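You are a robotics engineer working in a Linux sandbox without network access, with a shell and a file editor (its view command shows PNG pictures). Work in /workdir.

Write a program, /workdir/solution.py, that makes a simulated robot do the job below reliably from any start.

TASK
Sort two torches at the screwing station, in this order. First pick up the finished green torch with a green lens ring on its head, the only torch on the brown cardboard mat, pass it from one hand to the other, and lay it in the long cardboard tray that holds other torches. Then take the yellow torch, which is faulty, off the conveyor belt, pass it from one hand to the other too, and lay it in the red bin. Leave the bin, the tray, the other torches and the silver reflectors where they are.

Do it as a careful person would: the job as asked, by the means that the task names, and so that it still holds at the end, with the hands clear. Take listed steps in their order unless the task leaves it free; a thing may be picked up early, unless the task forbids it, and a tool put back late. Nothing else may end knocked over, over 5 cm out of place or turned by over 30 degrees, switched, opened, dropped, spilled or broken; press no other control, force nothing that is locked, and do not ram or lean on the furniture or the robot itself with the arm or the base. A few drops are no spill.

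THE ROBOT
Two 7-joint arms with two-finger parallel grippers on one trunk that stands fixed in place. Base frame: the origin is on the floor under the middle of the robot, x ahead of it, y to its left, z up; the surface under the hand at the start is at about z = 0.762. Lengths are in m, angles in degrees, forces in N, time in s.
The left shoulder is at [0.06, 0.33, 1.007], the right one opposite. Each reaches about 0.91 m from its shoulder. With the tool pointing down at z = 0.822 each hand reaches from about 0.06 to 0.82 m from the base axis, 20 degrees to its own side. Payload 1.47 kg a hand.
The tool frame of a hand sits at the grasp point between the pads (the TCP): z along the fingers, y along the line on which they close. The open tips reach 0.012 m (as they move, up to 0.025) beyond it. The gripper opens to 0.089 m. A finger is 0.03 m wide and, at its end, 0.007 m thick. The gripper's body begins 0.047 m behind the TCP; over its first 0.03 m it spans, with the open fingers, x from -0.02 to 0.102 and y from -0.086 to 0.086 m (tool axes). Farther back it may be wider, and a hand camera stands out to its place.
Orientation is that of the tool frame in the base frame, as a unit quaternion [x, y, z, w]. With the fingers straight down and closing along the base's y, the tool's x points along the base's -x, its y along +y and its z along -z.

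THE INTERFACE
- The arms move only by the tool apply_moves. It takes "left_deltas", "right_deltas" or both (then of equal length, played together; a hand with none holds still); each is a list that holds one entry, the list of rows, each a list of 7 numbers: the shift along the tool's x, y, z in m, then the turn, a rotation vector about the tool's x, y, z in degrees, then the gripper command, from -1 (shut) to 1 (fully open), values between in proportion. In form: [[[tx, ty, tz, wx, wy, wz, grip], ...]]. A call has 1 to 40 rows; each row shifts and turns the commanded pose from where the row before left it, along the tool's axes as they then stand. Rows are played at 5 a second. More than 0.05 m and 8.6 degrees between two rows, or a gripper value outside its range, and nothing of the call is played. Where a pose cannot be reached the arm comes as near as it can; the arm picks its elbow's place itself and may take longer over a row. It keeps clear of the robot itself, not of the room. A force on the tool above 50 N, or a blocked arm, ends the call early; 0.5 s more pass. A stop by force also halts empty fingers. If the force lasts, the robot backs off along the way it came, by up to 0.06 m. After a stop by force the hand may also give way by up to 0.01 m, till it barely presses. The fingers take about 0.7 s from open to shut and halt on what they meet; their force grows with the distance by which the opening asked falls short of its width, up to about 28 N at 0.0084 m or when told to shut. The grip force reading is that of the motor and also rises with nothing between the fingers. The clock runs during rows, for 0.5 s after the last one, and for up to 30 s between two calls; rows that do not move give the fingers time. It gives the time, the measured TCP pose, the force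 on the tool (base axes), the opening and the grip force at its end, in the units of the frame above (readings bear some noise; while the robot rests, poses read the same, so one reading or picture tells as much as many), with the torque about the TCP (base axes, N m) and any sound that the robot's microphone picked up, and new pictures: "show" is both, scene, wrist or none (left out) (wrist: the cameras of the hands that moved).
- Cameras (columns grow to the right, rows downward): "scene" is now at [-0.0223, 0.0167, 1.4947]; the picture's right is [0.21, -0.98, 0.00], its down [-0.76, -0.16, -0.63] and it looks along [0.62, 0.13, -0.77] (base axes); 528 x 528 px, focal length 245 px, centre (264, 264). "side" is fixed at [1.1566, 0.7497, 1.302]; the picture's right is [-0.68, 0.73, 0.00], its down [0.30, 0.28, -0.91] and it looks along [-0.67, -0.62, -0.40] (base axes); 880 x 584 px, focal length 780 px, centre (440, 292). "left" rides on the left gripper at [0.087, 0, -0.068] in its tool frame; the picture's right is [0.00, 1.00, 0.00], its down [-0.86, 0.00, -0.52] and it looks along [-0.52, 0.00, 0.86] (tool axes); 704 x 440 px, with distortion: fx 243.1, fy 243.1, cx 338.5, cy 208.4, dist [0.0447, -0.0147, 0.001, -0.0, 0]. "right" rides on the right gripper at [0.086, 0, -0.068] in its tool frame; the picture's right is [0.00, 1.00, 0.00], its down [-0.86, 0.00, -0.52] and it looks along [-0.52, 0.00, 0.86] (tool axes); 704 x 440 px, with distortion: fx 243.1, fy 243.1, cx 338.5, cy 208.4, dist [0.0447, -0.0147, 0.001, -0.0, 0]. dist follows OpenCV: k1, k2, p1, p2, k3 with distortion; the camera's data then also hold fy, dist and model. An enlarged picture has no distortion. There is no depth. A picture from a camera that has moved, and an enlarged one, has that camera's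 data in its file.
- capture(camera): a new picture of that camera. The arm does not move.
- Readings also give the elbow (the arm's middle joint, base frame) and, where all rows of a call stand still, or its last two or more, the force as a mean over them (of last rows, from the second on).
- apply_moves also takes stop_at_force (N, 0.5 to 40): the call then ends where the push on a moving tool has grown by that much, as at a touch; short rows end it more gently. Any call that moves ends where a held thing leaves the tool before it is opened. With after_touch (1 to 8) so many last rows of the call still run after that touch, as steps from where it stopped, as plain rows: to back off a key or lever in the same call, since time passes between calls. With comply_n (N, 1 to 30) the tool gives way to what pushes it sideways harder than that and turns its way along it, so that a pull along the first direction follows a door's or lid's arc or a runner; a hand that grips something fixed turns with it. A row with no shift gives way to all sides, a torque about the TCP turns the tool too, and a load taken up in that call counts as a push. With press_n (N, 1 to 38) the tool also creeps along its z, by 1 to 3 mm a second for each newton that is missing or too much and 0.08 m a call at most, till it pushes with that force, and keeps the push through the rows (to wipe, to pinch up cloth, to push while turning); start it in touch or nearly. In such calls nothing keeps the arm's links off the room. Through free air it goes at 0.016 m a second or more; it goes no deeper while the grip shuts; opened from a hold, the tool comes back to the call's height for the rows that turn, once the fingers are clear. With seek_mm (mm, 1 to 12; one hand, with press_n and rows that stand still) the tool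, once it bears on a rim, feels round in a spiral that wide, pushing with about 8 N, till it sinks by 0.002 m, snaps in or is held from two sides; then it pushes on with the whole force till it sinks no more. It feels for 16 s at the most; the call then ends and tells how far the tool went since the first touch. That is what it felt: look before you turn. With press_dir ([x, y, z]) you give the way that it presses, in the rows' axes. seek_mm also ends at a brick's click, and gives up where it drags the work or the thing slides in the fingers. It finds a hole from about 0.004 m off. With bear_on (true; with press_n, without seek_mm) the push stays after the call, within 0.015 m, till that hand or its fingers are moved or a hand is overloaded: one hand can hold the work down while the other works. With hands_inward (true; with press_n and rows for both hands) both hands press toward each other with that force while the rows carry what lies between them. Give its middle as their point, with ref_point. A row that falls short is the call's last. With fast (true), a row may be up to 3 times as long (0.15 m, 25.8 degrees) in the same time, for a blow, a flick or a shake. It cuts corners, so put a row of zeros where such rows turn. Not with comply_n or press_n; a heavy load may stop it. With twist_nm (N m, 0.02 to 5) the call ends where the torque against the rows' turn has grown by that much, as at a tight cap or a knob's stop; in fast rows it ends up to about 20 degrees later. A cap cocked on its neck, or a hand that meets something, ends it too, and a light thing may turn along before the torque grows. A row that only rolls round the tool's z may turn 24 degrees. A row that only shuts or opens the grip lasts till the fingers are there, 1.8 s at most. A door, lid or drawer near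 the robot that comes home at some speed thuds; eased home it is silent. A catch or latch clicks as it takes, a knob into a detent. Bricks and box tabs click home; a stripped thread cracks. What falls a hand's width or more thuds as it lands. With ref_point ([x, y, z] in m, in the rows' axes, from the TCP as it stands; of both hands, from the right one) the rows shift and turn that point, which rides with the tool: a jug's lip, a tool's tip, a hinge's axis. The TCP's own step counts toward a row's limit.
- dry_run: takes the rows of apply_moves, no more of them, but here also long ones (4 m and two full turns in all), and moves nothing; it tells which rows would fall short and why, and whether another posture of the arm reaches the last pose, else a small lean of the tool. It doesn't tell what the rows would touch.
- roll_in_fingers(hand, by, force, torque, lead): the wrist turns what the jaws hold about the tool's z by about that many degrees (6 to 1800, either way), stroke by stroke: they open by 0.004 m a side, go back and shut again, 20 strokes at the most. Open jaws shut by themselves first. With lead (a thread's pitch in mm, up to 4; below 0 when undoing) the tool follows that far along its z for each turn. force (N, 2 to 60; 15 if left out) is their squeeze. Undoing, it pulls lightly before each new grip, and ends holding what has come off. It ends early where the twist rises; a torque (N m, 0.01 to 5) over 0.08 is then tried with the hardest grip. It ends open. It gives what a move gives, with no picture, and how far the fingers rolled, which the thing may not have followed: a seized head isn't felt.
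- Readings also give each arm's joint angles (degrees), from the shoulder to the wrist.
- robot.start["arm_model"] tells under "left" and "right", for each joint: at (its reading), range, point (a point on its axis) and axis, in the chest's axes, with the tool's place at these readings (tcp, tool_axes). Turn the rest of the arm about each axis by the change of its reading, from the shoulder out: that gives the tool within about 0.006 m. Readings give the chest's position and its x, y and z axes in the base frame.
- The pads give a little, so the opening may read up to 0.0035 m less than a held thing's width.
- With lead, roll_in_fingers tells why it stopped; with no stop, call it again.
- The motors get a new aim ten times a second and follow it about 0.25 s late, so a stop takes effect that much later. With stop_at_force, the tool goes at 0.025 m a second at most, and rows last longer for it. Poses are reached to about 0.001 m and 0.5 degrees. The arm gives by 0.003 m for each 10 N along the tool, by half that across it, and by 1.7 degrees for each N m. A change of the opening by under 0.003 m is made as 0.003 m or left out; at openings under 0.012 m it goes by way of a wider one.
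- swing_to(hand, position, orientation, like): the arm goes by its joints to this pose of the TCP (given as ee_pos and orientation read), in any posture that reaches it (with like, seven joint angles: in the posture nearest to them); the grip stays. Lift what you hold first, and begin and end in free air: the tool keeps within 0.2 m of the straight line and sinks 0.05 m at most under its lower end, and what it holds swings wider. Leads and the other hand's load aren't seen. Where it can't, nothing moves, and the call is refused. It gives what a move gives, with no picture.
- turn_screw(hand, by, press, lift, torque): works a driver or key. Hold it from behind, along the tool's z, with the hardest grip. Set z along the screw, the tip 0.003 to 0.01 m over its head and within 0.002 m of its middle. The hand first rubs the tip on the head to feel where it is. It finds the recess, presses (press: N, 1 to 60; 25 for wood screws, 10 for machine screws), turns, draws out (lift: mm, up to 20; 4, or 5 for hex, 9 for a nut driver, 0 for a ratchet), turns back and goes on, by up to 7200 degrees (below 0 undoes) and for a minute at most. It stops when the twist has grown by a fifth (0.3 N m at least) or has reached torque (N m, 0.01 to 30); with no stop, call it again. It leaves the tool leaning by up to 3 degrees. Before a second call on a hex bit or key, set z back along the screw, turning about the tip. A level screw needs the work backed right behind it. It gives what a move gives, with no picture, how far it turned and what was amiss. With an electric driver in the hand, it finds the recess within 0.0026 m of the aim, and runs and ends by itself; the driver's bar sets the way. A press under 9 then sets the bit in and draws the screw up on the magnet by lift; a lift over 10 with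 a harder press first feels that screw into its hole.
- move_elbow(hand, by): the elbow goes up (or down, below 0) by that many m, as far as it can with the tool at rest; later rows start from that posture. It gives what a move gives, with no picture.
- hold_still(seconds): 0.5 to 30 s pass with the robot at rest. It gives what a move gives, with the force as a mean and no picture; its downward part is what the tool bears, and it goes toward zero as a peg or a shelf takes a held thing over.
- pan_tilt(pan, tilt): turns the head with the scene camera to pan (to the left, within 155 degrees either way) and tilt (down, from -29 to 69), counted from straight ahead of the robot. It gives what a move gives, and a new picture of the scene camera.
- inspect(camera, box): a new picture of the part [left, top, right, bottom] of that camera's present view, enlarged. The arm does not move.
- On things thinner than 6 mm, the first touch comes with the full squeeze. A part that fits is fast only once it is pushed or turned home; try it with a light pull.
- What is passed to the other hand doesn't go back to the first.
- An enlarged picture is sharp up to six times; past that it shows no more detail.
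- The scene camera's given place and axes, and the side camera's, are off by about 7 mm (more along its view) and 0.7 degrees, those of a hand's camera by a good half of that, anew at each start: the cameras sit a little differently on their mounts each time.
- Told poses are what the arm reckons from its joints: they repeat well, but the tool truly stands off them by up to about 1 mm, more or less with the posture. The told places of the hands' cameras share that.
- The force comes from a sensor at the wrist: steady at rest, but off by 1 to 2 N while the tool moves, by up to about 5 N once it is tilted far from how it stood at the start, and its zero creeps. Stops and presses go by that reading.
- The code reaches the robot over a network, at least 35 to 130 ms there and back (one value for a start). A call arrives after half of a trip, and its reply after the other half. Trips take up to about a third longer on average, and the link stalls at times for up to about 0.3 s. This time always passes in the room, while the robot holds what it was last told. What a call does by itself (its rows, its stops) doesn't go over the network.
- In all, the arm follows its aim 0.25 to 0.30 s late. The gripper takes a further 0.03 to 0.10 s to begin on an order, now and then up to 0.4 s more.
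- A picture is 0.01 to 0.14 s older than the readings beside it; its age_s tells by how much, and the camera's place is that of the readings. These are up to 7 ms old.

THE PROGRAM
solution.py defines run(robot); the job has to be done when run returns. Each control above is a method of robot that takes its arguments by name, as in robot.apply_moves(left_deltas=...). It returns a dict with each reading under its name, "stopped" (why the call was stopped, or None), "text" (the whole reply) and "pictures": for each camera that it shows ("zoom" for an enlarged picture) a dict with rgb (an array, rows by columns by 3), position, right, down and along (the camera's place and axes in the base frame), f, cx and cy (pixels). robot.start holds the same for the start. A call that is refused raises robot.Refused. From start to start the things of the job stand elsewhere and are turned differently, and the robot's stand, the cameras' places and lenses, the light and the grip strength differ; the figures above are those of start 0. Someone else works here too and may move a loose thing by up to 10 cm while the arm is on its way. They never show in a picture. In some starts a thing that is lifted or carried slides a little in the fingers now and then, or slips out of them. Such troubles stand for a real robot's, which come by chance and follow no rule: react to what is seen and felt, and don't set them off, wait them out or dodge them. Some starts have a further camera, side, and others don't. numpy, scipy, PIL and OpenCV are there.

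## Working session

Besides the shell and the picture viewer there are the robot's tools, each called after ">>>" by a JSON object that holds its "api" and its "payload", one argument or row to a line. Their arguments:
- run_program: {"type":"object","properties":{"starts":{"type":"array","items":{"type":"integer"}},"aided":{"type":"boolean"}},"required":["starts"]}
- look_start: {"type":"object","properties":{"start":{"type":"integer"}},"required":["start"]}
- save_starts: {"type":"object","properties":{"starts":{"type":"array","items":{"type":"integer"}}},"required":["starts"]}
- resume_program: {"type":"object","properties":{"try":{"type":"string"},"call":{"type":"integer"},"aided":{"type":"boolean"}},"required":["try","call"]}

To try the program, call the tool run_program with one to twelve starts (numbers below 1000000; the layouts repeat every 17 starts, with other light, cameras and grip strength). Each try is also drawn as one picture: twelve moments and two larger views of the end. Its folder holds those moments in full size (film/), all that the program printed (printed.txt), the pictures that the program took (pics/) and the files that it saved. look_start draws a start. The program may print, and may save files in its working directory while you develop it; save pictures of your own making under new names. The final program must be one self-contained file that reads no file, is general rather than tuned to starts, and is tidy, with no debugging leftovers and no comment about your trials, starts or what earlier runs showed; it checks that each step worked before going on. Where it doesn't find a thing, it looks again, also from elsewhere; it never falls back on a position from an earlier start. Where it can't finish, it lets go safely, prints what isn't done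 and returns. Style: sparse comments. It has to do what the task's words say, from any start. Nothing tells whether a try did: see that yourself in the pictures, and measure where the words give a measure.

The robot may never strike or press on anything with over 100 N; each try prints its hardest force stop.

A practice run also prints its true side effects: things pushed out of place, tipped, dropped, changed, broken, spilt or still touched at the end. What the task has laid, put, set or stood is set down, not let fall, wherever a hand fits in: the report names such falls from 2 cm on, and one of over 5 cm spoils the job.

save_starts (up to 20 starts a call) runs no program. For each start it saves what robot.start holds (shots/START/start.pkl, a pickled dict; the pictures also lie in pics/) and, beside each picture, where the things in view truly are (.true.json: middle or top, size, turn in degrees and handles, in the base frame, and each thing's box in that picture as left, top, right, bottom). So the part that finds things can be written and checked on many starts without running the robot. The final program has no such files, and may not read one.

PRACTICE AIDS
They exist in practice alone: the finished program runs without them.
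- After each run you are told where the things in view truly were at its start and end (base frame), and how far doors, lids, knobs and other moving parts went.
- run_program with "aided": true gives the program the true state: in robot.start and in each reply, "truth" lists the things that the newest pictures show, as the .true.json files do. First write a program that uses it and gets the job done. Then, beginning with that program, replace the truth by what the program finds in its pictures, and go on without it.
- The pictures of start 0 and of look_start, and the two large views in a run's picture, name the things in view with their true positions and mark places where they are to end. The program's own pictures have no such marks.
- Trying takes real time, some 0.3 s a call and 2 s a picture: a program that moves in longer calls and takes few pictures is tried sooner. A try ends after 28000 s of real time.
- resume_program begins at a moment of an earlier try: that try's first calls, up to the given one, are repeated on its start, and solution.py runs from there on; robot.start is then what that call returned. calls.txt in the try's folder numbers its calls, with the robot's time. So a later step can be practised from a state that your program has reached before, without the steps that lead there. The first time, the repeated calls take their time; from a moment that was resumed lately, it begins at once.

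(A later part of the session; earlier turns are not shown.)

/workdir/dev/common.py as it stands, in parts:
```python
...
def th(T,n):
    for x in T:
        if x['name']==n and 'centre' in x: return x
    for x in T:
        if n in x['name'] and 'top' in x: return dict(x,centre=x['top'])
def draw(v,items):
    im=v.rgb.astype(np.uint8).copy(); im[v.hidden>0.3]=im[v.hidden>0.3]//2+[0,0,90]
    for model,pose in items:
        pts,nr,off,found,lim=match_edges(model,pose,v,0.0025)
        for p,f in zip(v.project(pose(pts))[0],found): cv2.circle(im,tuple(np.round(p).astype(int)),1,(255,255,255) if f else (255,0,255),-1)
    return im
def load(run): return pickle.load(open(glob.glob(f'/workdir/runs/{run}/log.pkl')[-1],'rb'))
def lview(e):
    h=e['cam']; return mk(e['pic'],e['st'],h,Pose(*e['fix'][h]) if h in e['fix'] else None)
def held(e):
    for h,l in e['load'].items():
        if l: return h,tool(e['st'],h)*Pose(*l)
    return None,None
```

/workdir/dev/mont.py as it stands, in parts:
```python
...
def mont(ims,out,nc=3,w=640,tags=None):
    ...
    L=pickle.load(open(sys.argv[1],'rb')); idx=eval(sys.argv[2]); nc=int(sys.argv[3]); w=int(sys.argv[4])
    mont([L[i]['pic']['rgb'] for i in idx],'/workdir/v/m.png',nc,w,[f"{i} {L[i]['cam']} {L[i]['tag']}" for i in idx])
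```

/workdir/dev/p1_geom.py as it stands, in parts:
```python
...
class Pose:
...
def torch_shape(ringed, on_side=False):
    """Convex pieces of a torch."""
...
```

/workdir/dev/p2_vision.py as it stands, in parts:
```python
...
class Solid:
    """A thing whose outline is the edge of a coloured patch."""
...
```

>>> {"api": "run_program", "payload": {
  "starts": [0,2,3,4,5,6],
  "aided": true
}}

```text
start 0: the program ran to its end; ended at 138 s after 102 calls; force stops 0; side effects: none; picture: runs/009_start0/film.png
truly, at the start (base frame, m): green-ringed torch middle [0.474, -0.035, 0.785], turned -90.0 degrees; cardboard tray top [0.425, 0.333, 0.765], turned -87.0 degrees; unscrewed torch middle [0.827, 0.056, 0.781], turned -83.0 degrees; red reject bin top [0.457, -0.182, 0.765], turned -85.0 degrees; reject bin middle [0.457, -0.182, 0.792], turned -85.0 degrees; screwdriver bit middle [0.393, -0.315, 0.781], turned to -0.0 degrees (shut 0.0, open 360.0); cardboard tray middle [0.425, 0.333, 0.794], turned -87.0 degrees; fitted reflector middle [0.541, -0.035, 0.788], turned -90.0 degrees; lens ring middle [0.554, -0.035, 0.793], turned -90.0 degrees; reflector middle [0.513, 0.383, 0.794], turned 23.0 degrees; screwed torch middle [0.412, 0.385, 0.787], turned 93.0 degrees; screw feeder middle [0.558, -0.358, 0.832], turned -94.0 degrees; reflector middle [0.61, 0.254, 0.773], turned 50.0 degrees; reflector middle [0.516, 0.421, 0.79], turned -48.0 degrees; feeder power switch middle [0.621, -0.407, 0.904], turned to 12.0 degrees (shut -12.0, open 12.0); screwed torch middle [0.433, 0.45, 0.787], turned 93.0 degrees
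truly, at the end (base frame, m): green-ringed torch middle [0.429, 0.242, 0.787], turned 93.0 degrees; cardboard tray top [0.425, 0.333, 0.765], turned -87.0 degrees; unscrewed torch middle [0.458, -0.183, 0.789], turned 95.0 degrees; red reject bin top [0.457, -0.182, 0.765], turned -85.0 degrees; green-ringed torch switch middle [0.451, 0.244, 0.808], slid to -0.0 (shut 0.0, open 0.005); torch switch middle [0.479, -0.182, 0.809], slid to 0.0 (shut 0.0, open 0.005); torch plug slider middle [0.395, -0.189, 0.795], slid to 0.0 (shut 0.0, open 0.016); green-ringed torch plug slider middle [0.366, 0.239, 0.793], slid to 0.0 (shut 0.0, open 0.016); fitted reflector middle [0.496, 0.248, 0.79], turned 89.0 degrees; lens ring middle [0.509, 0.247, 0.795], turned 93.0 degrees; reject bin middle [0.457, -0.182, 0.792], turned -85.0 degrees; screwdriver bit middle [0.393, -0.315, 0.781], turned to -0.0 degrees (shut 0.0, open 360.0); cardboard tray middle [0.425, 0.333, 0.794], turned -87.0 degrees; screw middle [0.569, -0.38, 0.84], turned -133.0 degrees; screw feeder middle [0.558, -0.358, 0.832], turned -94.0 degrees; feeder power switch middle [0.621, -0.407, 0.904], turned to 12.0 degrees (shut -12.0, open 12.0)
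truly, parts that move: screwdriver bit turns from 0 (shut) to 360 (open) degrees: -0 at the start, -0 to -0 on the way, -0 at the end; feeder power switch turns from -12 (shut) to 12 (open) degrees: 12 at the start, 12 to 12 on the way, 12 at the end; screwdriver lever turns from 0 (shut) to 4 (open) degrees: -0 at the start, -0 to -0 on the way, -0 at the end; green-ringed torch plug slider slides from 0 (shut) to 16 (open) mm: 0 at the start, 0 to 0 on the way, 0 at the end; green-ringed torch switch slides from 0 (shut) to 5 (open) mm: -0 at the start, -0 to -0 on the way, -0 at the end; torch plug slider slides from 0 (shut) to 16 (open) mm: 0 at the start, 0 to 0 on the way, 0 at the end; torch switch slides from 0 (shut) to 5 (open) mm: 0 at the start, 0 to 0 on the way, 0 at the end
  FAULT drop {'kind': 'drop', 'torch': 'green', 'stack': ('pick', 'rise'), 'frac': 0.6, 'nth': -1, 'no': (), 'done': True} right [ 0.429 -0.037  0.794]
The green torch slipped out of the right hand; looking for it.
  FAULT drop {'kind': 'drop', 'torch': 'yellow', 'stack': ('pick', 'rise'), 'frac': 0.6, 'nth': -1, 'no': (), 'done': True} left [0.777 0.052 0.792]
The yellow torch slipped out of the left hand; looking for it.
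scenario 0 unused [] calls 102 pics 39 t 137.8

start 2: the program ran to its end; ended at 133 s after 97 calls; force stops 0; side effects: none; picture: runs/009_start2/film.png
truly, at the start (base frame, m): green-ringed torch middle [0.424, -0.085, 0.785], turned -90.0 degrees; cardboard tray top [0.398, 0.199, 0.766], turned -89.0 degrees; unscrewed torch middle [0.777, 0.006, 0.781], turned -83.0 degrees; red reject bin top [0.428, -0.224, 0.765], turned 113.0 degrees; reject bin middle [0.428, -0.224, 0.792], turned 113.0 degrees; reflector middle [0.488, 0.25, 0.796], turned 17.0 degrees; cardboard tray middle [0.398, 0.199, 0.795], turned -89.0 degrees; screwed torch middle [0.386, 0.252, 0.787], turned 92.0 degrees; reflector middle [0.488, 0.289, 0.8], turned -32.0 degrees; fitted reflector middle [0.491, -0.085, 0.788], turned -90.0 degrees; lens ring middle [0.504, -0.085, 0.793], turned -90.0 degrees; screwed torch middle [0.409, 0.316, 0.787], turned 92.0 degrees; reflector middle [0.56, 0.204, 0.773], turned 50.0 degrees; reflector middle [0.488, 0.371, 0.823], turned -15.0 degrees; screwed torch middle [0.391, 0.366, 0.787], turned -89.0 degrees; screwdriver bit middle [0.343, -0.365, 0.781], turned to -0.0 degrees (shut 0.0, open 360.0)
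truly, at the end (base frame, m): green-ringed torch middle [0.307, -0.092, 0.786], turned -107.0 degrees; cardboard tray top [0.398, 0.199, 0.766], turned -88.0 degrees; unscrewed torch middle [0.777, 0.006, 0.781], turned -83.0 degrees; red reject bin top [0.428, -0.224, 0.765], turned 113.0 degrees; feeder power switch middle [0.571, -0.457, 0.904], turned to 12.0 degrees (shut -12.0, open 12.0); reflector middle [0.488, 0.25, 0.797], turned 17.0 degrees; screw feeder middle [0.508, -0.408, 0.832], turned -94.0 degrees; screwed torch middle [0.386, 0.252, 0.787], turned 92.0 degrees; reflector middle [0.488, 0.289, 0.8], turned -32.0 degrees; screw middle [0.543, -0.449, 0.84], turned -101.0 degrees; cardboard tray middle [0.398, 0.199, 0.795], turned -88.0 degrees; reflector middle [0.488, 0.371, 0.823], turned -15.0 degrees; screwed torch middle [0.409, 0.316, 0.787], turned 92.0 degrees; screwdriver bit middle [0.343, -0.365, 0.781], turned to -0.0 degrees (shut 0.0, open 360.0); reject bin middle [0.428, -0.224, 0.792], turned 113.0 degrees; screwed torch middle [0.392, 0.366, 0.787], turned -88.0 degrees
truly, parts that move: screwdriver bit turns from 0 (shut) to 360 (open) degrees: -0 at the start, -0 to -0 on the way, -0 at the end; torch switch slides from 0 (shut) to 5 (open) mm: -0 at the start, -0 to -0 on the way, -0 at the end; green-ringed torch switch slides from 0 (shut) to 5 (open) mm: -0 at the start, -0 to -0 on the way, 0 at the end; green-ringed torch plug slider slides from 0 (shut) to 16 (open) mm: 0 at the start, 0 to 0 on the way, 0 at the end; feeder power switch turns from -12 (shut) to 12 (open) degrees: 12 at the start, 12 to 12 on the way, 12 at the end; screwdriver lever turns from 0 (shut) to 4 (open) degrees: -0 at the start, -0 to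 -0 on the way, -0 at the end
  FAULT drop {'kind': 'drop', 'torch': 'green', 'stack': ('hand_over', 'go'), 'frac': 0.6, 'nth': -1, 'no': (), 'done': True} right [ 0.378 -0.085  0.95 ]
The green torch slipped out of the right hand; looking for it.
    find green torch True [ 0.453 -0.062  0.789] yaw -18 err [1. 6. 2.] -6.8 share (np.float64(0.6), 100)
    follow tray False [0.391 0.209 0.762] yaw 2 err [-7. 10.] -0.1 share (0.0, 0)
Stopped: the green torch found no room in the tray.
Not done: the green torch is not laid in the tray.
Not done: the yellow torch is not laid in the red bin.
scenario 2 unused [{'kind': 'drop', 'torch': 'yellow', 'stack': ('hand_over', 'go'), 'frac': 0.35, 'nth': 0, 'no': ()}] calls 97 pics 45 t 132.7

start 3: the program ran to its end; ended at 263 s after 172 calls; force stops 0; side effects: belt torch was pushed out of place; reflector was pushed out of place; finished torch was dropped, not set down; picture: runs/009_start3/film.png
truly, at the start (base frame, m): green-ringed torch middle [0.424, -0.085, 0.785], turned -90.0 degrees; cardboard tray top [0.398, 0.199, 0.766], turned -89.0 degrees; unscrewed torch middle [0.777, 0.006, 0.781], turned -83.0 degrees; red reject bin top [0.35, -0.259, 0.765], turned 91.0 degrees; reject bin middle [0.35, -0.259, 0.792], turned 91.0 degrees; cardboard tray middle [0.398, 0.199, 0.795], turned -89.0 degrees; reflector middle [0.488, 0.25, 0.796], turned 17.0 degrees; screwed torch middle [0.386, 0.252, 0.787], turned 92.0 degrees; screwdriver bit middle [0.343, -0.365, 0.781], turned to -0.0 degrees (shut 0.0, open 360.0); reflector middle [0.488, 0.289, 0.8], turned -32.0 degrees; reflector middle [0.56, 0.204, 0.773], turned 50.0 degrees; screw feeder middle [0.508, -0.408, 0.832],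 turned -94.0 degrees; fitted reflector middle [0.491, -0.085, 0.788], turned -90.0 degrees; feeder power switch middle [0.571, -0.457, 0.904], turned to 12.0 degrees (shut -12.0, open 12.0); lens ring middle [0.504, -0.085, 0.793], turned -90.0 degrees; screwed torch middle [0.409, 0.316, 0.787], turned 92.0 degrees
truly, at the end (base frame, m): green-ringed torch middle [0.385, -0.082, 0.787], turned -14.0 degrees; cardboard tray top [0.398, 0.199, 0.766], turned -89.0 degrees; unscrewed torch middle [0.365, -0.257, 0.789], turned 90.0 degrees; red reject bin top [0.35, -0.259, 0.765], turned 91.0 degrees; reflector middle [0.487, 0.25, 0.797], turned 17.0 degrees; torch switch middle [0.418, 0.109, 0.809], slid to -0.0 (shut 0.0, open 0.005); screwed torch middle [0.386, 0.252, 0.787], turned 92.0 degrees; reflector middle [0.488, 0.289, 0.8], turned -32.0 degrees; cardboard tray middle [0.398, 0.199, 0.795], turned -89.0 degrees; reflector middle [0.488, 0.371, 0.822], turned -17.0 degrees; torch plug slider middle [0.426, -0.257, 0.772], slid to 0.0 (shut 0.0, open 0.016); screwed torch middle [0.409, 0.316, 0.787], turned 92.0 degrees; reject bin middle [0.35, -0.259, 0.792], turned 91.0 degrees; lens ring middle [0.463, -0.099, 0.793], turned -14.0 degrees; unscrewed torch middle [0.396, 0.109, 0.788], turned 89.0 degrees; fitted reflector middle [0.45, -0.095, 0.788], turned 5.0 degrees
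truly, parts that move: screwdriver bit turns from 0 (shut) to 360 (open) degrees: -0 at the start, -0 to -0 on the way, -0 at the end; feeder power switch turns from -12 (shut) to 12 (open) degrees: 12 at the start, 12 to 12 on the way, 12 at the end; green-ringed torch plug slider slides from 0 (shut) to 16 (open) mm: 0 at the start, 0 to 0 on the way, -0 at the end; green-ringed torch switch slides from 0 (shut) to 5 (open) mm: -0 at the start, -0 to -0 on the way, 0 at the end; screwdriver lever turns from 0 (shut) to 4 (open) degrees: -0 at the start, -0 to -0 on the way, -0 at the end; torch switch slides from 0 (shut) to 5 (open) mm: 0 at the start, 0 to 0 on the way, -0 at the end; torch plug slider slides from 0 (shut) to 16 (open) mm: 0 at the start, 0 to 0 on the way, 0 at the end
 the right hand; looking for it.
    find green torch False [ 0.486 -0.081  0.785] yaw -5 err [  3.   7. -64.] 85.4 share (np.float64(0.14953271028037382), 107)
    follow green torch False [ 0.486 -0.081  0.785] yaw -5 err [  3.   7. -64.] 85.4 share (np.float64(0.14953271028037382), 107)
    find green torch True [0.758 0.257 0.781] yaw -23 err [275. 345. -68.] 67.3 share (np.float64(0.8860759493670886), 79)
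  FAULT drop {'kind': 'drop', 'torch': 'yellow', 'stack': ('hand_over', 'go'), 'frac': 0.9, 'nth': -1, 'no': (), 'done': True} left [ 0.44  -0.089  0.99 ]
The yellow torch slipped out of the left hand; looking for it.
    find yellow torch False [ 0.485 -0.114  0.785] yaw -8 err [-165.   67.    2.] 3.7 share (np.float64(0.0), 107)
    follow yellow torch False [ 0.485 -0.114  0.785] yaw -8 err [-165.   67.    2.] 3.7 share (np.float64(0.0), 107)
    find yellow torch False [0.474 0.169 0.785] yaw -81 err [-176.  350.    2.] -69.1 share (np.float64(0.08571428571428572), 105)
    follow yellow torch False [0.474 0.169 0.785] yaw -81 err [-176.  350.    2.] -69.1 share (np.float64(0.08571428571428572), 105)
  POSTURE 120 left [-106.  -76.  116.   58.   55.   37.   15.] [0.1879, 0.0649, 1.0539]
  POSTURE 122 left [-107.  -77.  116.   58.   55.   37.   15.] [0.1901, 0.0651, 1.0491]
  POSTURE 123 left [-108.  -81.  116.   56.   56.   33.   17.] [0.1942, 0.0648, 1.0299]
  POSTURE 124 left [-108.  -81.  116.   56.   56.   33.   17.] [0.1942, 0.0648, 1.0299]
  POSTURE 125 left [-108.  -72.  112.   53.   52.   44.   17.] [0.1942, 0.0739, 1.0789]
  POSTURE 128 left [-107.  -80.  114.   57.   57.   32.   16.] [0.1909, 0.0641, 1.0381]
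  POSTURE 130 left [-108.  -81.  114.   56.   57.   32.   17.] [0.1941, 0.0649, 1.0318]
  POSTURE 131 left [-108.  -82.  113.   54.   57.   30.   17.] [0.1969, 0.0671, 1.029]
  POSTURE 132 left [-108.  -82.  113.   54.   57.   30.   18.] [0.1969, 0.0671, 1.029]
  POSTURE 133 left [-108.  -75.  110.   53.   54.   38.   17.] [0.196, 0.072, 1.067]
  POSTURE 136 left [-106.  -76.  114.   58.   57.   45.   13.] [0.1869, 0.0661, 1.0591]
  POSTURE 138 left [-106.  -77.  114.   58.   58.   43.   14.] [0.1859, 0.0652, 1.0542]
  POSTURE 139 left [-107.  -81.  116.   56.   60.   39.   14.] [0.1921, 0.064, 1.0301]
  POSTURE 141 left [-108.  -81.  116.   56.   60.   39.   14.] [0.1941, 0.065, 1.029]
    follow red bin False [ 0.349 -0.257  0.762] yaw 1 err [-1.  2.] -0.5 share (np.float64(1.0), 12)
scenario 3 unused [] calls 172 pics 63 t 263.3

start 4: the program ran to its end; ended at 116 s after 84 calls; force stops 0; side effects: none; picture: runs/009_start4/film.png
truly, at the start (base frame, m): green-ringed torch middle [0.474, -0.035, 0.785], turned -90.0 degrees; cardboard tray top [0.448, 0.249, 0.766], turned -89.0 degrees; unscrewed torch middle [0.827, 0.056, 0.781], turned -83.0 degrees; red reject bin top [0.412, -0.15, 0.765], turned 94.0 degrees; reject bin middle [0.412, -0.15, 0.792], turned 94.0 degrees; screwdriver bit middle [0.393, -0.315, 0.781], turned to -0.0 degrees (shut 0.0, open 360.0); cardboard tray middle [0.448, 0.249, 0.795], turned -89.0 degrees; fitted reflector middle [0.541, -0.035, 0.788], turned -90.0 degrees; lens ring middle [0.554, -0.035, 0.793], turned -90.0 degrees; screw feeder middle [0.558, -0.358, 0.832], turned -94.0 degrees; screwed torch middle [0.436, 0.302, 0.787], turned 92.0 degrees; feeder power switch middle [0.621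, -0.407, 0.904], turned to 12.0 degrees (shut -12.0, open 12.0); reflector middle [0.538, 0.3, 0.796], turned 17.0 degrees; screwed torch middle [0.459, 0.366, 0.787], turned 92.0 degrees; reflector middle [0.663, -0.208, 0.771], turned -68.0 degrees; reflector middle [0.538, 0.339, 0.8], turned -32.0 degrees
truly, at the end (base frame, m): green-ringed torch middle [0.45, 0.155, 0.789], turned 91.0 degrees; cardboard tray top [0.448, 0.249, 0.766], turned -89.0 degrees; unscrewed torch middle [0.414, -0.15, 0.789], turned 94.0 degrees; red reject bin top [0.412, -0.15, 0.765], turned 94.0 degrees; torch switch middle [0.436, -0.148, 0.809], slid to -0.0 (shut 0.0, open 0.005); green-ringed torch switch middle [0.472, 0.155, 0.81], slid to -0.0 (shut 0.0, open 0.005); green-ringed torch plug slider middle [0.387, 0.154, 0.795], slid to 0.0 (shut 0.0, open 0.016); torch plug slider middle [0.351, -0.154, 0.795], slid to 0.0 (shut 0.0, open 0.016); cardboard tray middle [0.448, 0.249, 0.795], turned -89.0 degrees; screwed torch middle [0.436, 0.302, 0.787], turned 92.0 degrees; reject bin middle [0.412, -0.15, 0.792], turned 94.0 degrees; fitted reflector middle [0.517, 0.157, 0.791], turned 85.0 degrees; lens ring middle [0.53, 0.156, 0.796], turned 91.0 degrees; screwdriver bit middle [0.393, -0.315, 0.781], turned to -0.0 degrees (shut 0.0, open 360.0); reflector middle [0.538, 0.3, 0.797], turned 17.0 degrees; reflector middle [0.538, 0.339, 0.8], turned -32.0 degrees
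truly, parts that move: screwdriver bit turns from 0 (shut) to 360 (open) degrees: -0 at the start, -0 to -0 on the way, -0 at the end; feeder power switch turns from -12 (shut) to 12 (open) degrees: 12 at the start, 12 to 12 on the way, 12 at the end; screwdriver lever turns from 0 (shut) to 4 (open) degrees: -0 at the start, -0 to -0 on the way, -0 at the end; green-ringed torch plug slider slides from 0 (shut) to 16 (open) mm: 0 at the start, 0 to 0 on the way, 0 at the end; green-ringed torch switch slides from 0 (shut) to 5 (open) mm: 0 at the start, 0 to 0 on the way, -0 at the end; torch plug slider slides from 0 (shut) to 16 (open) mm: 0 at the start, 0 to 0 on the way, 0 at the end; torch switch slides from 0 (shut) to 5 (open) mm: 0 at the start, 0 to 0 on the way, -0 at the end
  FAULT drop {'kind': 'drop', 'torch': 'green', 'stack': ('sort', 'go_home'), 'frac': 0.5, 'nth': -1, 'no': (), 'done': True} left [ 0.552 -0.022  0.99 ]
  FAULT drop {'kind': 'drop', 'torch': 'yellow', 'stack': ('sort', 'go_home'), 'frac': 0.5, 'nth': -1, 'no': (), 'done': True} right [ 0.549 -0.078  0.989]
scenario 4 unused [] calls 84 pics 33 t 115.8

start 5: the program ran to its end; ended at 237 s after 188 calls; force stops 0; side effects: belt torch was dropped, not set down; unscrewed torch was let fall 16 cm into its place; picture: runs/009_start5/film.png
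truly, at the start (base frame, m): green-ringed torch middle [0.474, -0.035, 0.785], turned -90.0 degrees; cardboard tray top [0.448, 0.249, 0.766], turned -89.0 degrees; unscrewed torch middle [0.827, 0.056, 0.781], turned -83.0 degrees; red reject bin top [0.412, -0.2, 0.765], turned 91.0 degrees; cardboard tray middle [0.448, 0.249, 0.795], turned -89.0 degrees; screwed torch middle [0.436, 0.302, 0.787], turned 92.0 degrees; reflector middle [0.538, 0.3, 0.796], turned 17.0 degrees; reflector middle [0.538, 0.339, 0.8], turned -32.0 degrees; screwed torch middle [0.459, 0.366, 0.787], turned 92.0 degrees; reflector middle [0.61, 0.254, 0.773], turned 50.0 degrees; reject bin middle [0.412, -0.2, 0.792], turned 91.0 degrees; reflector middle [0.538, 0.421, 0.823], turned -15.0 degrees; screwed torch middle [0.442, 0.416, 0.787], turned -89.0 degrees; fitted reflector middle [0.541, -0.035, 0.788], turned -90.0 degrees; lens ring middle [0.554, -0.035, 0.793], turned -90.0 degrees; screwdriver bit middle [0.393, -0.315, 0.781], turned to -0.0 degrees (shut 0.0, open 360.0)
truly, at the end (base frame, m): green-ringed torch middle [0.455, 0.161, 0.789], turned -89.0 degrees; cardboard tray top [0.449, 0.249, 0.766], turned -88.0 degrees; unscrewed torch middle [0.493, 0.022, 0.787], turned 82.0 degrees; red reject bin top [0.412, -0.2, 0.765], turned 91.0 degrees; reject bin middle [0.412, -0.2, 0.792], turned 91.0 degrees; cardboard tray middle [0.449, 0.249, 0.795], turned -88.0 degrees; screwed torch middle [0.437, 0.302, 0.787], turned 92.0 degrees; fitted reflector middle [0.522, 0.164, 0.792], turned -92.0 degrees; lens ring middle [0.536, 0.163, 0.796], turned -89.0 degrees; reflector middle [0.538, 0.297, 0.795], turned 22.0 degrees; screwdriver bit middle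 [0.393, -0.315, 0.781], turned to -0.0 degrees (shut 0.0, open 360.0); screwed torch middle [0.46, 0.366, 0.787], turned 92.0 degrees; screw middle [0.569, -0.38, 0.84], turned -133.0 degrees; screw feeder middle [0.558, -0.358, 0.832], turned -94.0 degrees; reflector middle [0.542, 0.335, 0.79], turned -50.0 degrees; feeder power switch middle [0.621, -0.407, 0.904], turned to 12.0 degrees (shut -12.0, open 12.0)
truly, parts that move: screwdriver bit turns from 0 (shut) to 360 (open) degrees: -0 at the start, -0 to -0 on the way, -0 at the end; feeder power switch turns from -12 (shut) to 12 (open) degrees: 12 at the start, 12 to 12 on the way, 12 at the end; green-ringed torch plug slider slides from 0 (shut) to 16 (open) mm: 0 at the start, 0 to 0 on the way, 0 at the end; green-ringed torch switch slides from 0 (shut) to 5 (open) mm: 0 at the start, 0 to 0 on the way, -0 at the end; screwdriver lever turns from 0 (shut) to 4 (open) degrees: -0 at the start, -0 to -0 on the way, -0 at the end; torch plug slider slides from 0 (shut) to 16 (open) mm: 0 at the start, 0 to 0 on the way, 0 at the end; torch switch slides from 0 (shut) to 5 (open) mm: 0 at the start, 0 to 0 on the way, 0 at the end
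  FAULT drop {'kind': 'drop', 'torch': 'green', 'stack': ('hover', 'travel'), 'frac': 0.7, 'nth': -1, 'no': (), 'done': True} left [ 0.516 -0.016  0.988]
The green torch slipped out of the left hand; looking for it.
    find green torch True [0.458 0.153 0.787] yaw 16 err [ 2.  1. -2.] 0.1 share (np.float64(1.0), 108)
  FAULT drop {'kind': 'drop', 'torch': 'yellow', 'stack': ('hover', 'travel'), 'frac': 0.7, 'nth': -1, 'no': (), 'done': True} right [ 0.507 -0.077  0.989]
The yellow torch slipped out of the right hand; looking for it.
    find yellow torch True [0.493 0.022 0.787] yaw 1 err [-0. -0.  0.] 9.5 share (np.float64(0.7478991596638656), 119)
Stopped: the yellow torch could not be got into the red bin.
Not done: the yellow torch is not laid in the red bin.
scenario 5 unused [] calls 188 pics 58 t 237.1

start 6: the program ran to its end; ended at 147 s after 118 calls; force stops 0; side effects: none; picture: runs/009_start6/film.png
truly, at the start (base frame, m): green-ringed torch middle [0.424, -0.035, 0.785], turned -90.0 degrees; cardboard tray top [0.398, 0.249, 0.766], turned -89.0 degrees; unscrewed torch middle [0.777, 0.056, 0.781], turned -83.0 degrees; red reject bin top [0.352, -0.176, 0.765], turned -70.0 degrees; cardboard tray middle [0.398, 0.249, 0.795], turned -89.0 degrees; reflector middle [0.488, 0.3, 0.796], turned 17.0 degrees; screwed torch middle [0.386, 0.302, 0.787], turned 92.0 degrees; reflector middle [0.488, 0.339, 0.8], turned -32.0 degrees; reflector middle [0.56, 0.254, 0.773], turned 50.0 degrees; reject bin middle [0.352, -0.176, 0.792], turned -70.0 degrees; screwed torch middle [0.409, 0.366, 0.787], turned 92.0 degrees; reflector middle [0.488, 0.421, 0.823], turned -15.0 degrees; fitted reflector middle [0.491,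 -0.035, 0.788], turned -90.0 degrees; lens ring middle [0.504, -0.035, 0.793], turned -90.0 degrees; screwed torch middle [0.392, 0.416, 0.787], turned -89.0 degrees; screwdriver bit middle [0.343, -0.315, 0.781], turned to -0.0 degrees (shut 0.0, open 360.0)
truly, at the end (base frame, m): green-ringed torch middle [0.402, 0.158, 0.789], turned 91.0 degrees; cardboard tray top [0.398, 0.249, 0.766], turned -89.0 degrees; unscrewed torch middle [0.353, -0.175, 0.789], turned 110.0 degrees; red reject bin top [0.352, -0.175, 0.765], turned -70.0 degrees; green-ringed torch switch middle [0.423, 0.159, 0.81], slid to -0.0 (shut 0.0, open 0.005); torch switch middle [0.374, -0.167, 0.809], slid to -0.0 (shut 0.0, open 0.005); lens ring middle [0.482, 0.16, 0.796], turned 91.0 degrees; fitted reflector middle [0.469, 0.161, 0.791], turned 86.0 degrees; reflector middle [0.488, 0.3, 0.797], turned 17.0 degrees; cardboard tray middle [0.398, 0.249, 0.795], turned -89.0 degrees; green-ringed torch plug slider middle [0.339, 0.157, 0.795], slid to 0.0 (shut 0.0, open 0.016); screwed torch middle [0.386, 0.302, 0.787], turned 92.0 degrees; feeder power switch middle [0.571, -0.407, 0.904], turned to 12.0 degrees (shut -12.0, open 12.0); screw middle [0.512, -0.388, 0.84], turned 61.0 degrees; screw middle [0.519, -0.38, 0.84], turned -133.0 degrees; reject bin middle [0.352, -0.175, 0.792], turned -70.0 degrees
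truly, parts that move: screwdriver bit turns from 0 (shut) to 360 (open) degrees: -0 at the start, -0 to -0 on the way, -0 at the end; feeder power switch turns from -12 (shut) to 12 (open) degrees: 12 at the start, 12 to 12 on the way, 12 at the end; green-ringed torch plug slider slides from 0 (shut) to 16 (open) mm: 0 at the start, 0 to 0 on the way, 0 at the end; green-ringed torch switch slides from 0 (shut) to 5 (open) mm: -0 at the start, -0 to -0 on the way, -0 at the end; screwdriver lever turns from 0 (shut) to 4 (open) degrees: -0 at the start, -0 to -0 on the way, -0 at the end; torch plug slider slides from 0 (shut) to 16 (open) mm: 0 at the start, 0 to 0 on the way, 0 at the end; torch switch slides from 0 (shut) to 5 (open) mm: 0 at the start, 0 to 0 on the way, -0 at the end
  FAULT drop {'kind': 'drop', 'torch': 'green', 'stack': ('lay', 'feel'), 'frac': 0.2, 'nth': -1, 'no': (), 'done': True} left [0.406 0.159 0.88 ]
The green torch slipped out of the left hand; looking for it.
  FAULT drop {'kind': 'drop', 'torch': 'yellow', 'stack': ('lay', 'feel'), 'frac': 0.2, 'nth': -1, 'no': (), 'done': True} right [ 0.358 -0.175  0.881]
The yellow torch slipped out of the right hand; looking for it.
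scenario 6 unused [] calls 118 pics 47 t 146.9
```

```bash
cd /workdir; sed -n '/FAULT/,$p' runs/009_start2/log.txt | grep -v " pic " | cut -c1-170 | head -120
```

```text
  FAULT drop {'kind': 'drop', 'torch': 'green', 'stack': ('hand_over', 'go'), 'frac': 0.6, 'nth': -1, 'no': (), 'done': True} right [ 0.378 -0.085  0.95 ]
#20 t=25.1 1 r [ 0.44  -0.079  0.99 ] [ 43 -13 -22 134  40  51  -3] w 0.0665 F [-0.1, 0.3, 0.0] 
#21 t=26.6 1 r [ 0.44  -0.079  0.99 ] [ 43 -13 -22 134  40  51  -3] w 0.0 F [0.1, 0.3, 0.0] 
#22 t=28.2 hold_still l [0.46  0.141 1.013] [ 22 -12 -21 137  64  66 -33] w 0.0701 F [-0.1, 0.1, -0.2] 
#22 t=28.2 hold_still r [ 0.44  -0.079  0.99 ] [ 43 -13 -22 134  40  51  -3] w 0.0 F [-0.2, 0.3, -0.1] 
#23 t=30.9 10 l [0.42 0.22 1.06] [  8 -30   9 132   1  66  16] w 0.0701 F [0.2, -0.2, -0.1] 
#23 t=30.9 10 r [ 0.42  -0.221  1.06 ] [ 26 -30  -6 132  -8  66  24] w 0.0 F [-0.1, 0.1, -0.2] 
#24 t=33.8 7 r [ 0.424 -0.073  0.969] [ 27 -16  13 139 -16  41  50] w 0.0888 F [-0.1, 0.1, -0.2] 
    find green torch True [ 0.453 -0.062  0.789] yaw -18 err [1. 6. 2.] -6.8 share (np.float64(0.6), 100)
    follow green torch True [ 0.453 -0.062  0.789] yaw -18 err [1. 6. 2.] -6.8 share (np.float64(0.6), 100)
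#26 t=37.8 8 r [ 0.425 -0.053  0.869] [ 26   6  11 128  -2  47  56] w 0.0595 F [0.2, 0.4, 0.0] 
    follow green torch True [ 0.449 -0.062  0.778] yaw -18 err [-3.  6. -9.] -7.2 share (np.float64(0.6971830985915493), 142)
#28 t=40.0 7 r [ 0.463 -0.067  0.852] [ 24  11   9 124  -2  45  53] w 0.0595 F [0.0, 0.0, 0.3] 
#29 t=43.1 12 r [ 0.463 -0.067  0.793] [ 28  18   6 126  -3  36  53] w 0.0595 F [-0.1, -0.2, 0.3] 
#31 t=45.1 1 r [ 0.463 -0.067  0.793] [ 28  18   6 126  -3  36  53] w 0.0451 F [-0.4, -0.4, 2.8] 
#32 t=47.2 7 r [ 0.462 -0.067  0.949] [ 27   3   6 116   0  60  52] w 0.0451 F [0.3, 0.0, -1.5] 
#33 t=51.3 17 l [0.48  0.101 0.99 ] [ 21  13 -25 132  91  96 -54] w 0.0701 F [-0.2, 0.0, 0.1] 
#33 t=51.3 17 r [ 0.44 -0.08  0.99] [ 22   6 -22 140  92  92 -56] w 0.0451 F [0.0, 0.4, -1.4] 
    hold right [18.475 -3.468  8.649  1.   ] [ 0.422 -0.086  0.99 ] yaw 9 err [ -8. -11.   1.] 12.6
#36 t=53.9 6 l [ 0.383 -0.025  0.989] [ 35  -5 -10 152 119  72 -63] w 0.0701 F [0.0, 0.3, -0.3] 
    hold right [11.295  6.255 -3.24   1.   ] [ 0.429 -0.073  0.99 ] yaw -3 err [-1.  2. -0.] 0.8
#39 t=56.4 5 l [ 0.398 -0.004  0.99 ] [ 30   3 -14 143 100  84 -57] w 0.0701 F [-0.2, -0.1, 0.2] 
    hold right [11.48   6.766 -4.445  1.   ] [ 0.429 -0.072  0.99 ] yaw -4 err [-1.  3. -0.] -0.4
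#42 t=60.0 11 l [ 0.395 -0.058  0.99 ] [ 34   6 -10 140 107  80 -57] w 0.0701 F [-0.3, 0.2, 0.0] 
#43 t=61.8 1 l [ 0.395 -0.058  0.99 ] [ 34   6 -10 140 107  79 -57] w 0.0439 F [-0.3, 0.2, 0.0] 
#44 t=63.2 1 r [ 0.44  -0.079  0.99 ] [ 22   6 -21 140  92  92 -56] w 0.0701 F [-0.3, 0.1, -0.5] 
#45 t=67.0 15 r [ 0.42  -0.221  1.06 ] [  5 -30  11 133   3  65  14] w 0.0701 F [-0.2, 0.6, -0.1] 
#46 t=70.5 14 l [0.365 0.112 0.947] [ 20 -21  16 142   3  54  35] w 0.0439 F [-0.3, -0.1, -0.1] 
    hold left [-36.128  94.373 -37.564   1.   ] [0.401 0.113 0.878] yaw 1 err [ -2.  -0. -58.] -6.7
    follow tray True [0.398 0.196 0.762] yaw 1 err [ 0. -3.] -0.4 share (np.float64(0.4934210526315789), 152)
    stock -0.14399999999999996
#49 t=73.1 7 l [0.42  0.22  1.061] [ 14 -29   4 132  -2  66  18] w 0.0439 F [0.0, -0.1, -1.6] 
    find tray True [0.391 0.21  0.762] yaw 2 err [-7. 11.] 0.9 share (np.float64(0.6923076923076923), 104)
#51 t=76.0 8 l [0.41  0.122 1.014] [ 17  11   6  96  12 103  24] w 0.0439 F [-0.4, -0.1, -1.5] 
    hold left [-46.685 110.875 -43.36    1.   ] [0.396 0.121 0.929] yaw 2 err [-37.  -1. -53.] 28.8
    follow tray True [0.396 0.197 0.762] yaw 1 err [-2. -2.] 0.1 share (np.float64(0.6583333333333333), 120)
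    stock 0.02800000000000019
#54 t=77.6 1 l [0.42  0.109 0.981] [ 17  20   7  91  14 105  25] w 0.0439 F [-0.3, -0.3, -1.2] 
    hold left [-44.81  107.314 -42.104   1.   ] [0.398 0.109 0.9  ] yaw 1 err [-42.  -0. -46.] 33.3
    follow tray True [0.397 0.196 0.762] yaw 1 err [-1. -3.] -0.2 share (np.float64(0.6923076923076923), 104)
    stock 0.024000000000000188
#57 t=79.0 1 l [0.419 0.108 0.951] [17 20  7 96 13 99 24] w 0.0439 F [-0.3, -0.4, -0.8] 
#58 t=81.5 21 l [0.418 0.108 0.914] [17 22  7 99 12 94 22] w 0.0437 F [-0.9, -0.1, -1.0] stopped in row 9 (left hand): the force on the tool changed by as much as was ask
#59 t=82.6 hold_still l [0.418 0.108 0.915] [17 22  7 99 12 94 22] w 0.0437 F [-0.8, -0.1, -1.2] 
#59 t=82.6 hold_still r [ 0.42 -0.22  1.06] [  5 -30  11 133   3  65  14] w 0.0701 F [0.0, 0.4, 0.1] 
#60 t=84.2 4 l [0.419 0.141 1.021] [ 15  15   6  90  12 109  22] w 0.0437 F [-0.3, -0.3, -1.7] 
    hold left [-39.172  88.355 -39.525   1.   ] [0.404 0.141 0.952] yaw 1 err [-35.  -0. -35.] 33.8
    follow tray True [0.396 0.197 0.762] yaw 1 err [-2. -2.] -0.7 share (np.float64(0.7033898305084746), 118)
    stock 0.07200000000000023
#63 t=87.2 9 l [0.42  0.22  1.059] [ 13 -30   5 133  -1  65  18] w 0.0437 F [0.1, 0.1, -1.3] 
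    find tray True [0.391 0.209 0.762] yaw 2 err [-7. 10.] -0.1 share (np.float64(0.6923076923076923), 104)
#65 t=90.2 8 l [0.405 0.154 1.008] [ 14  10   5  99  12 104  21] w 0.0432 F [-0.3, 0.0, -1.3] 
    hold left [-38.428  91.54  -40.063   1.   ] [0.391 0.153 0.936] yaw 2 err [-36.  -2. -40.] 36.2
    follow tray True [0.396 0.198 0.762] yaw 1 err [-2. -1.] -0.8 share (np.float64(0.6974789915966386), 119)
    stock 0.07200000000000023
#68 t=93.1 8 l [0.42  0.219 1.059] [ 13 -30   5 133  -1  65  18] w 0.0432 F [0.0, -0.1, -1.5] 
    find tray True [0.391 0.209 0.762] yaw 2 err [-7. 10.] -0.1 share (np.float64(0.7019230769230769), 104)
#70 t=96.0 8 l [0.408 0.154 1.01 ] [ 14  11   6  97  12 105  21] w 0.0432 F [-0.3, -0.1, -1.4] 
    hold left [-30.269  76.932 -34.134   1.   ] [0.394 0.154 0.947] yaw 2 err [-36.  -1. -31.] 37.1
    follow tray True [0.396 0.198 0.762] yaw 1 err [-2. -1.] -0.6 share (np.float64(0.6949152542372882), 118)
    stock 0.07200000000000023
#73 t=98.9 8 l [0.419 0.22  1.06 ] [ 12 -30   6 132  -1  66  17] w 0.0432 F [-0.2, 0.1, -1.5] 
    find tray True [0.391 0.209 0.762] yaw 2 err [-7. 10.] -0.1 share (np.float64(0.7019230769230769), 104)
#75 t=101.8 8 l [0.401 0.153 1.002] [ 14   5   6 105  11  97  22] w 0.0432 F [-0.3, -0.1, -1.5] 
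    hold left [-129.162  138.167  -52.134    1.   ] [0.453 0.155 0.932] yaw 2 err [ 27.   1. -40.] 32.2
    follow tray True [0.397 0.197 0.762] yaw 1 err [-1. -2.] -0.7 share (np.float64(0.6521739130434783), 138)
    stock -0.13199999999999995
#78 t=104.7 8 l [0.42 0.22 1.06] [ 12 -30   6 132  -1  66  17] w 0.0432 F [0.0, 0.1, -1.4] 
    find tray True [0.391 0.209 0.762] yaw 2 err [-7. 10.] -0.1 share (np.float64(0.6923076923076923), 104)
#80 t=108.0 10 l [0.366 0.152 1.021] [ 13  12   6  97  16 115  22] w 0.0432 F [-0.4, 0.2, -1.5] 
    hold left [-181.997  101.872  -47.622    1.   ] [0.474 0.155 0.953] yaw 2 err [ 93.   3. -32.] 43.9
    follow tray True [0.396 0.207 0.762] yaw 1 err [-2.  8.] -0.7 share (np.float64(0.5), 84)
    stock 0.201
#83 t=111.2 10 l [0.42 0.22 1.06] [ 14 -29   4 132  -2  66  18] w 0.0432 F [-0.2, -0.1, -1.4] 
    find tray True [0.391 0.209 0.762] yaw 2 err [-7. 10.] -0.1 share (np.float64(0.7019230769230769), 104)
#85 t=114.4 9 l [0.28  0.15  0.999] [ 18  -5   5 121  18 104  23] w 0.0432 F [-0.3, 0.2, -1.6] 
    hold left [-196.412   89.485  -43.712    1.   ] [0.416 0.154 0.935] yaw 2 err [118.   4. -28.] 41.8
    follow tray False [0.391 0.209 0.762] yaw 2 err [-7. 10.] -0.1 share (0.0, 0)
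#88 t=117.4 9 l [0.42  0.221 1.059] [ 14 -30   4 132  -2  66  18] w 0.0425 F [0.0, -0.1, -1.5] 
    find tray True [0.391 0.209 0.762] yaw 2 err [-7. 10.] -0.1 share (np.float64(0.6923076923076923), 104)
#90 t=118.9 1 r [ 0.42 -0.22  1.06] [  5 -30  11 133   3  65  14] w 0.0701 F [-0.1, 0.4, 0.2] 
#91 t=120.6 5 r [ 0.419 -0.319  1.06 ] [  1 -33   1 135   0  66   2] w 0.0701 F [0.1, 0.4, 0.5] 
#92 t=123.5 11 l [ 0.301 -0.081  0.919] [28 26 22 96 20 86 44] w 0.0415 F [-0.1, -0.2, -1.3] 
#93 t=126.3 21 l [ 0.301 -0.08   0.875] [29 29 21 99 19 81 42] w 0.0415 F [-0.3, 0.0, -1.5] stopped in row 11 (left hand): the force on the tool changed by as much as was
#94 t=127.5 hold_still l [ 0.301 -0.08   0.875] [29 29 21 99 19 81 42] w 0.0415 F [-0.3, -0.2, -1.5] 
#94 t=127.5 hold_still r [ 0.419 -0.319  1.06 ] [  1 -33   1 135   0  66   2] w 0.0701 F [0.0, 0.1, 0.0] 
#95 t=128.6 1 l [ 0.301 -0.079  0.875] [ 29  28  21 100  19  81  42] w 0.0533 F [-0.1, -0.1, -0.2] 
#96 t=129.8 3 l [ 0.301 -0.079  0.95 ] [28 23 22 94 20 90 45] w 0.0533 F [-0.3, 0.0, -0.3] 
#97 t=132.7 11 l [0.421 0.219 1.061] [ 12 -29   6 132  -1  66  18] w 0.0533 F [0.1, -0.1, -0.3] 
```

View /workdir/runs/009_start2/film.png

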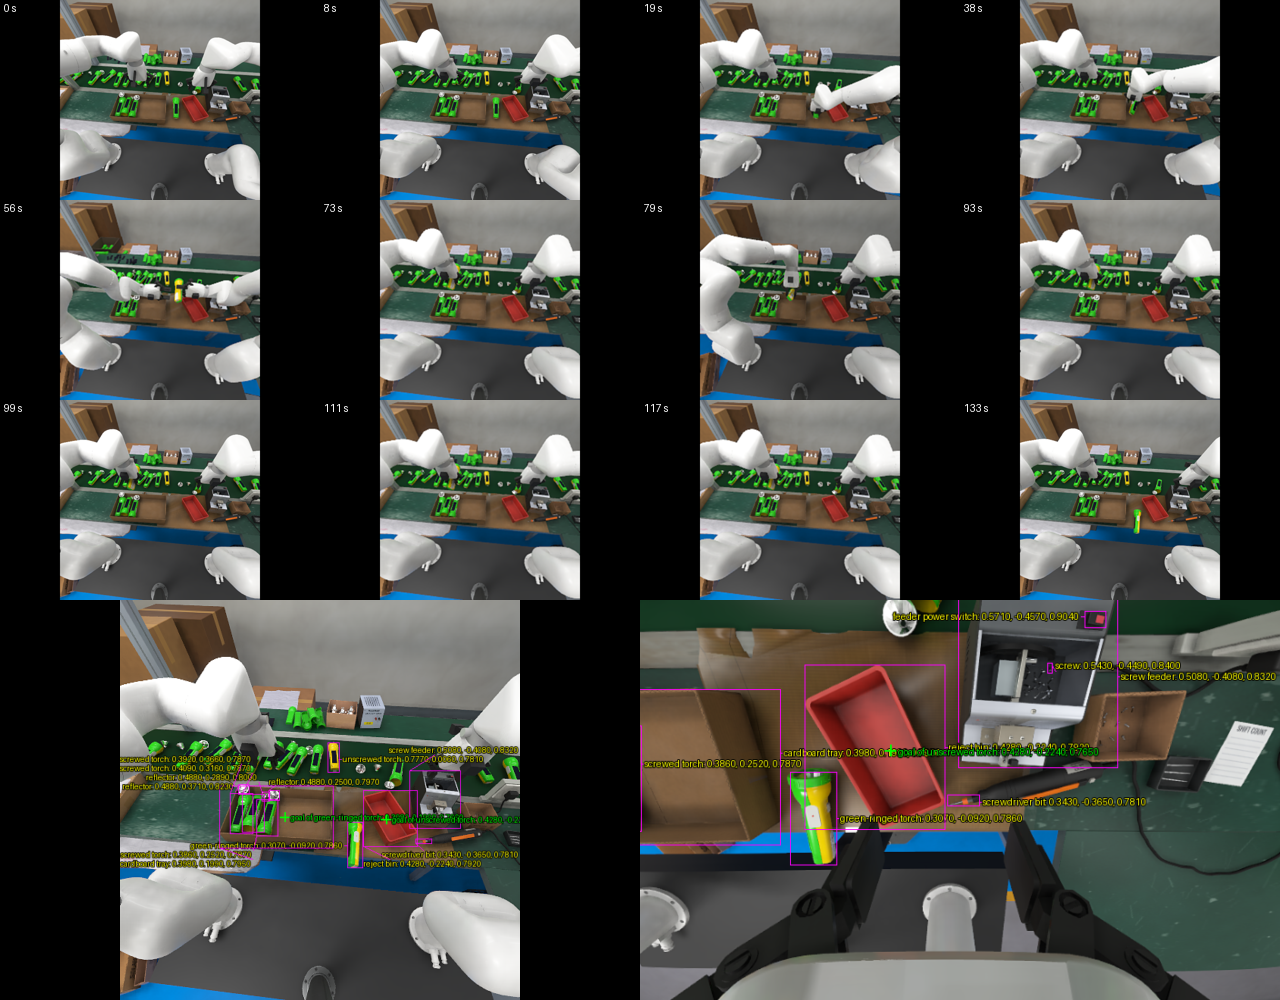

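```bash
cd /workdir/dev; cat mont.py; cat > t_b.py <<'P'
from common import *
run=sys.argv[1]; idx=[int(a) for a in sys.argv[2].split(',')]; name=sys.argv[3] if len(sys.argv)>3 else 'green torch'
L=load(run); ims=[]
for i in idx:
    e=L[i]; v=lview(e); h,p=held(e)
    items=[]
    nxt=L[min(i+1,len(L)-1)]
    if p is None and nxt['poses'][name]: p=Pose(*nxt['poses'][name])
    if p is not None: items.append((Solid(torch_shape(name[0]=='g'),'plastic'),p))
    im=draw(v,items); cv2.putText(im,f"{i} {e['cam']} {e['tag'][-25:]}",(5,18),0,0.55,(255,255,0),2); ims.append(im)
    t=th(e['truth'] or [],'green-ringed torch' if name[0]=='g' else 'unscrewed torch'); print(i,e['cam'],e['tag'],t and {k:t[k] for k in t if k not in('box',)})
mont(ims,3,'/workdir/v/m.png') if False else None
W=max(i.shape[1] for i in ims);H=max(i.shape[0] for i in ims);n=2 if len(ims)<=4 else 3
out=np.zeros((H*((len(ims)+n-1)//n),W*n,3),np.uint8)
for k,im in enumerate(ims): out[k//n*H:k//n*H+im.shape[0],k%n*W:k%n*W+im.shape[1]]=im
s=min(1,1600/out.shape[1]); cv2.imwrite('/workdir/v/m.png',cv2.resize(out,None,fx=s,fy=s,interpolation=cv2.INTER_AREA)[...,::-1])
P
grep " pic " ../runs/009_start2/log.txt | sed -n 10,24p; python3 t_b.py 009_start2 11,12,13,14,15,20
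```

```text
import sys,pickle,numpy as np,cv2
def mont(ims,out,nc=3,w=640,tags=None):
    ims=[cv2.resize(i,(w,int(i.shape[0]*w/i.shape[1])),interpolation=cv2.INTER_AREA) for i in ims]
    h=max(i.shape[0] for i in ims); nr=(len(ims)+nc-1)//nc
    M=np.zeros((h*nr,w*nc,3),np.uint8)
    for k,i in enumerate(ims):
        i=i.copy()
        if tags: cv2.putText(i,str(tags[k]),(4,16),0,0.55,(255,255,255),1,cv2.LINE_AA)
        M[k//nc*h:k//nc*h+i.shape[0],k%nc*w:k%nc*w+w]=i
    cv2.imwrite(out,M[...,::-1])
if __name__=='__main__':
    L=pickle.load(open(sys.argv[1],'rb')); idx=eval(sys.argv[2]); nc=int(sys.argv[3]); w=int(sys.argv[4])
    mont([L[i]['pic']['rgb'] for i in idx],'/workdir/v/m.png',nc,w,[f"{i} {L[i]['cam']} {L[i]['tag']}" for i in idx])
#13 pic 9 right pick/still_there
#16 pic 10 right sort/pick
#25 pic 11 right look_over/still_there
#27 pic 12 right pick/still_there
#30 pic 13 right sort/pick
#34 pic 14 right hand_over/measure_hold
#35 pic 15 left hand_over/measure_hold
#37 pic 16 right hand_over/measure_hold
#38 pic 17 left hand_over/measure_hold
#40 pic 18 right hand_over/measure_hold
#41 pic 19 left hand_over/measure_hold
#47 pic 20 left hover/measure_hold
#48 pic 21 left lay/hover
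#50 pic 22 scene lay/hover/locate
#52 pic 23 left hover/measure_hold
11 right look_over/still_there {'name': 'green-ringed torch', 'centre': [0.452, -0.068, 0.787], 'size': [0.055, 0.055, 0.168], 'yaw': -101.0, 'tilt': 87, 'foot_top_z': [0.745, 0.83]}
12 right pick/still_there {'name': 'green-ringed torch', 'centre': [0.452, -0.068, 0.787], 'size': [0.055, 0.055, 0.168], 'yaw': -101.0, 'tilt': 87, 'foot_top_z': [0.745, 0.83]}
13 right sort/pick {'name': 'green-ringed torch', 'centre': [0.452, -0.068, 0.787], 'size': [0.055, 0.055, 0.168], 'yaw': -101.0, 'tilt': 87, 'foot_top_z': [0.745, 0.83]}
14 right hand_over/measure_hold {'name': 'green-ringed torch', 'centre': [0.43, -0.075, 0.989], 'size': [0.055, 0.055, 0.168], 'yaw': 86.0, 'tilt': 89, 'foot_top_z': [0.949, 1.029]}
15 left hand_over/measure_hold {'name': 'green-ringed torch', 'centre': [0.43, -0.075, 0.989], 'size': [0.055, 0.055, 0.168], 'yaw': 86.0, 'tilt': 89, 'foot_top_z': [0.949, 1.029]}
20 left hover/measure_hold {'name': 'green-ringed torch', 'centre': [0.403, 0.113, 0.936], 'size': [0.055, 0.055, 0.168], 'yaw': 98.0, 'tilt': 83, 'foot_top_z': [0.888, 0.984]}
```

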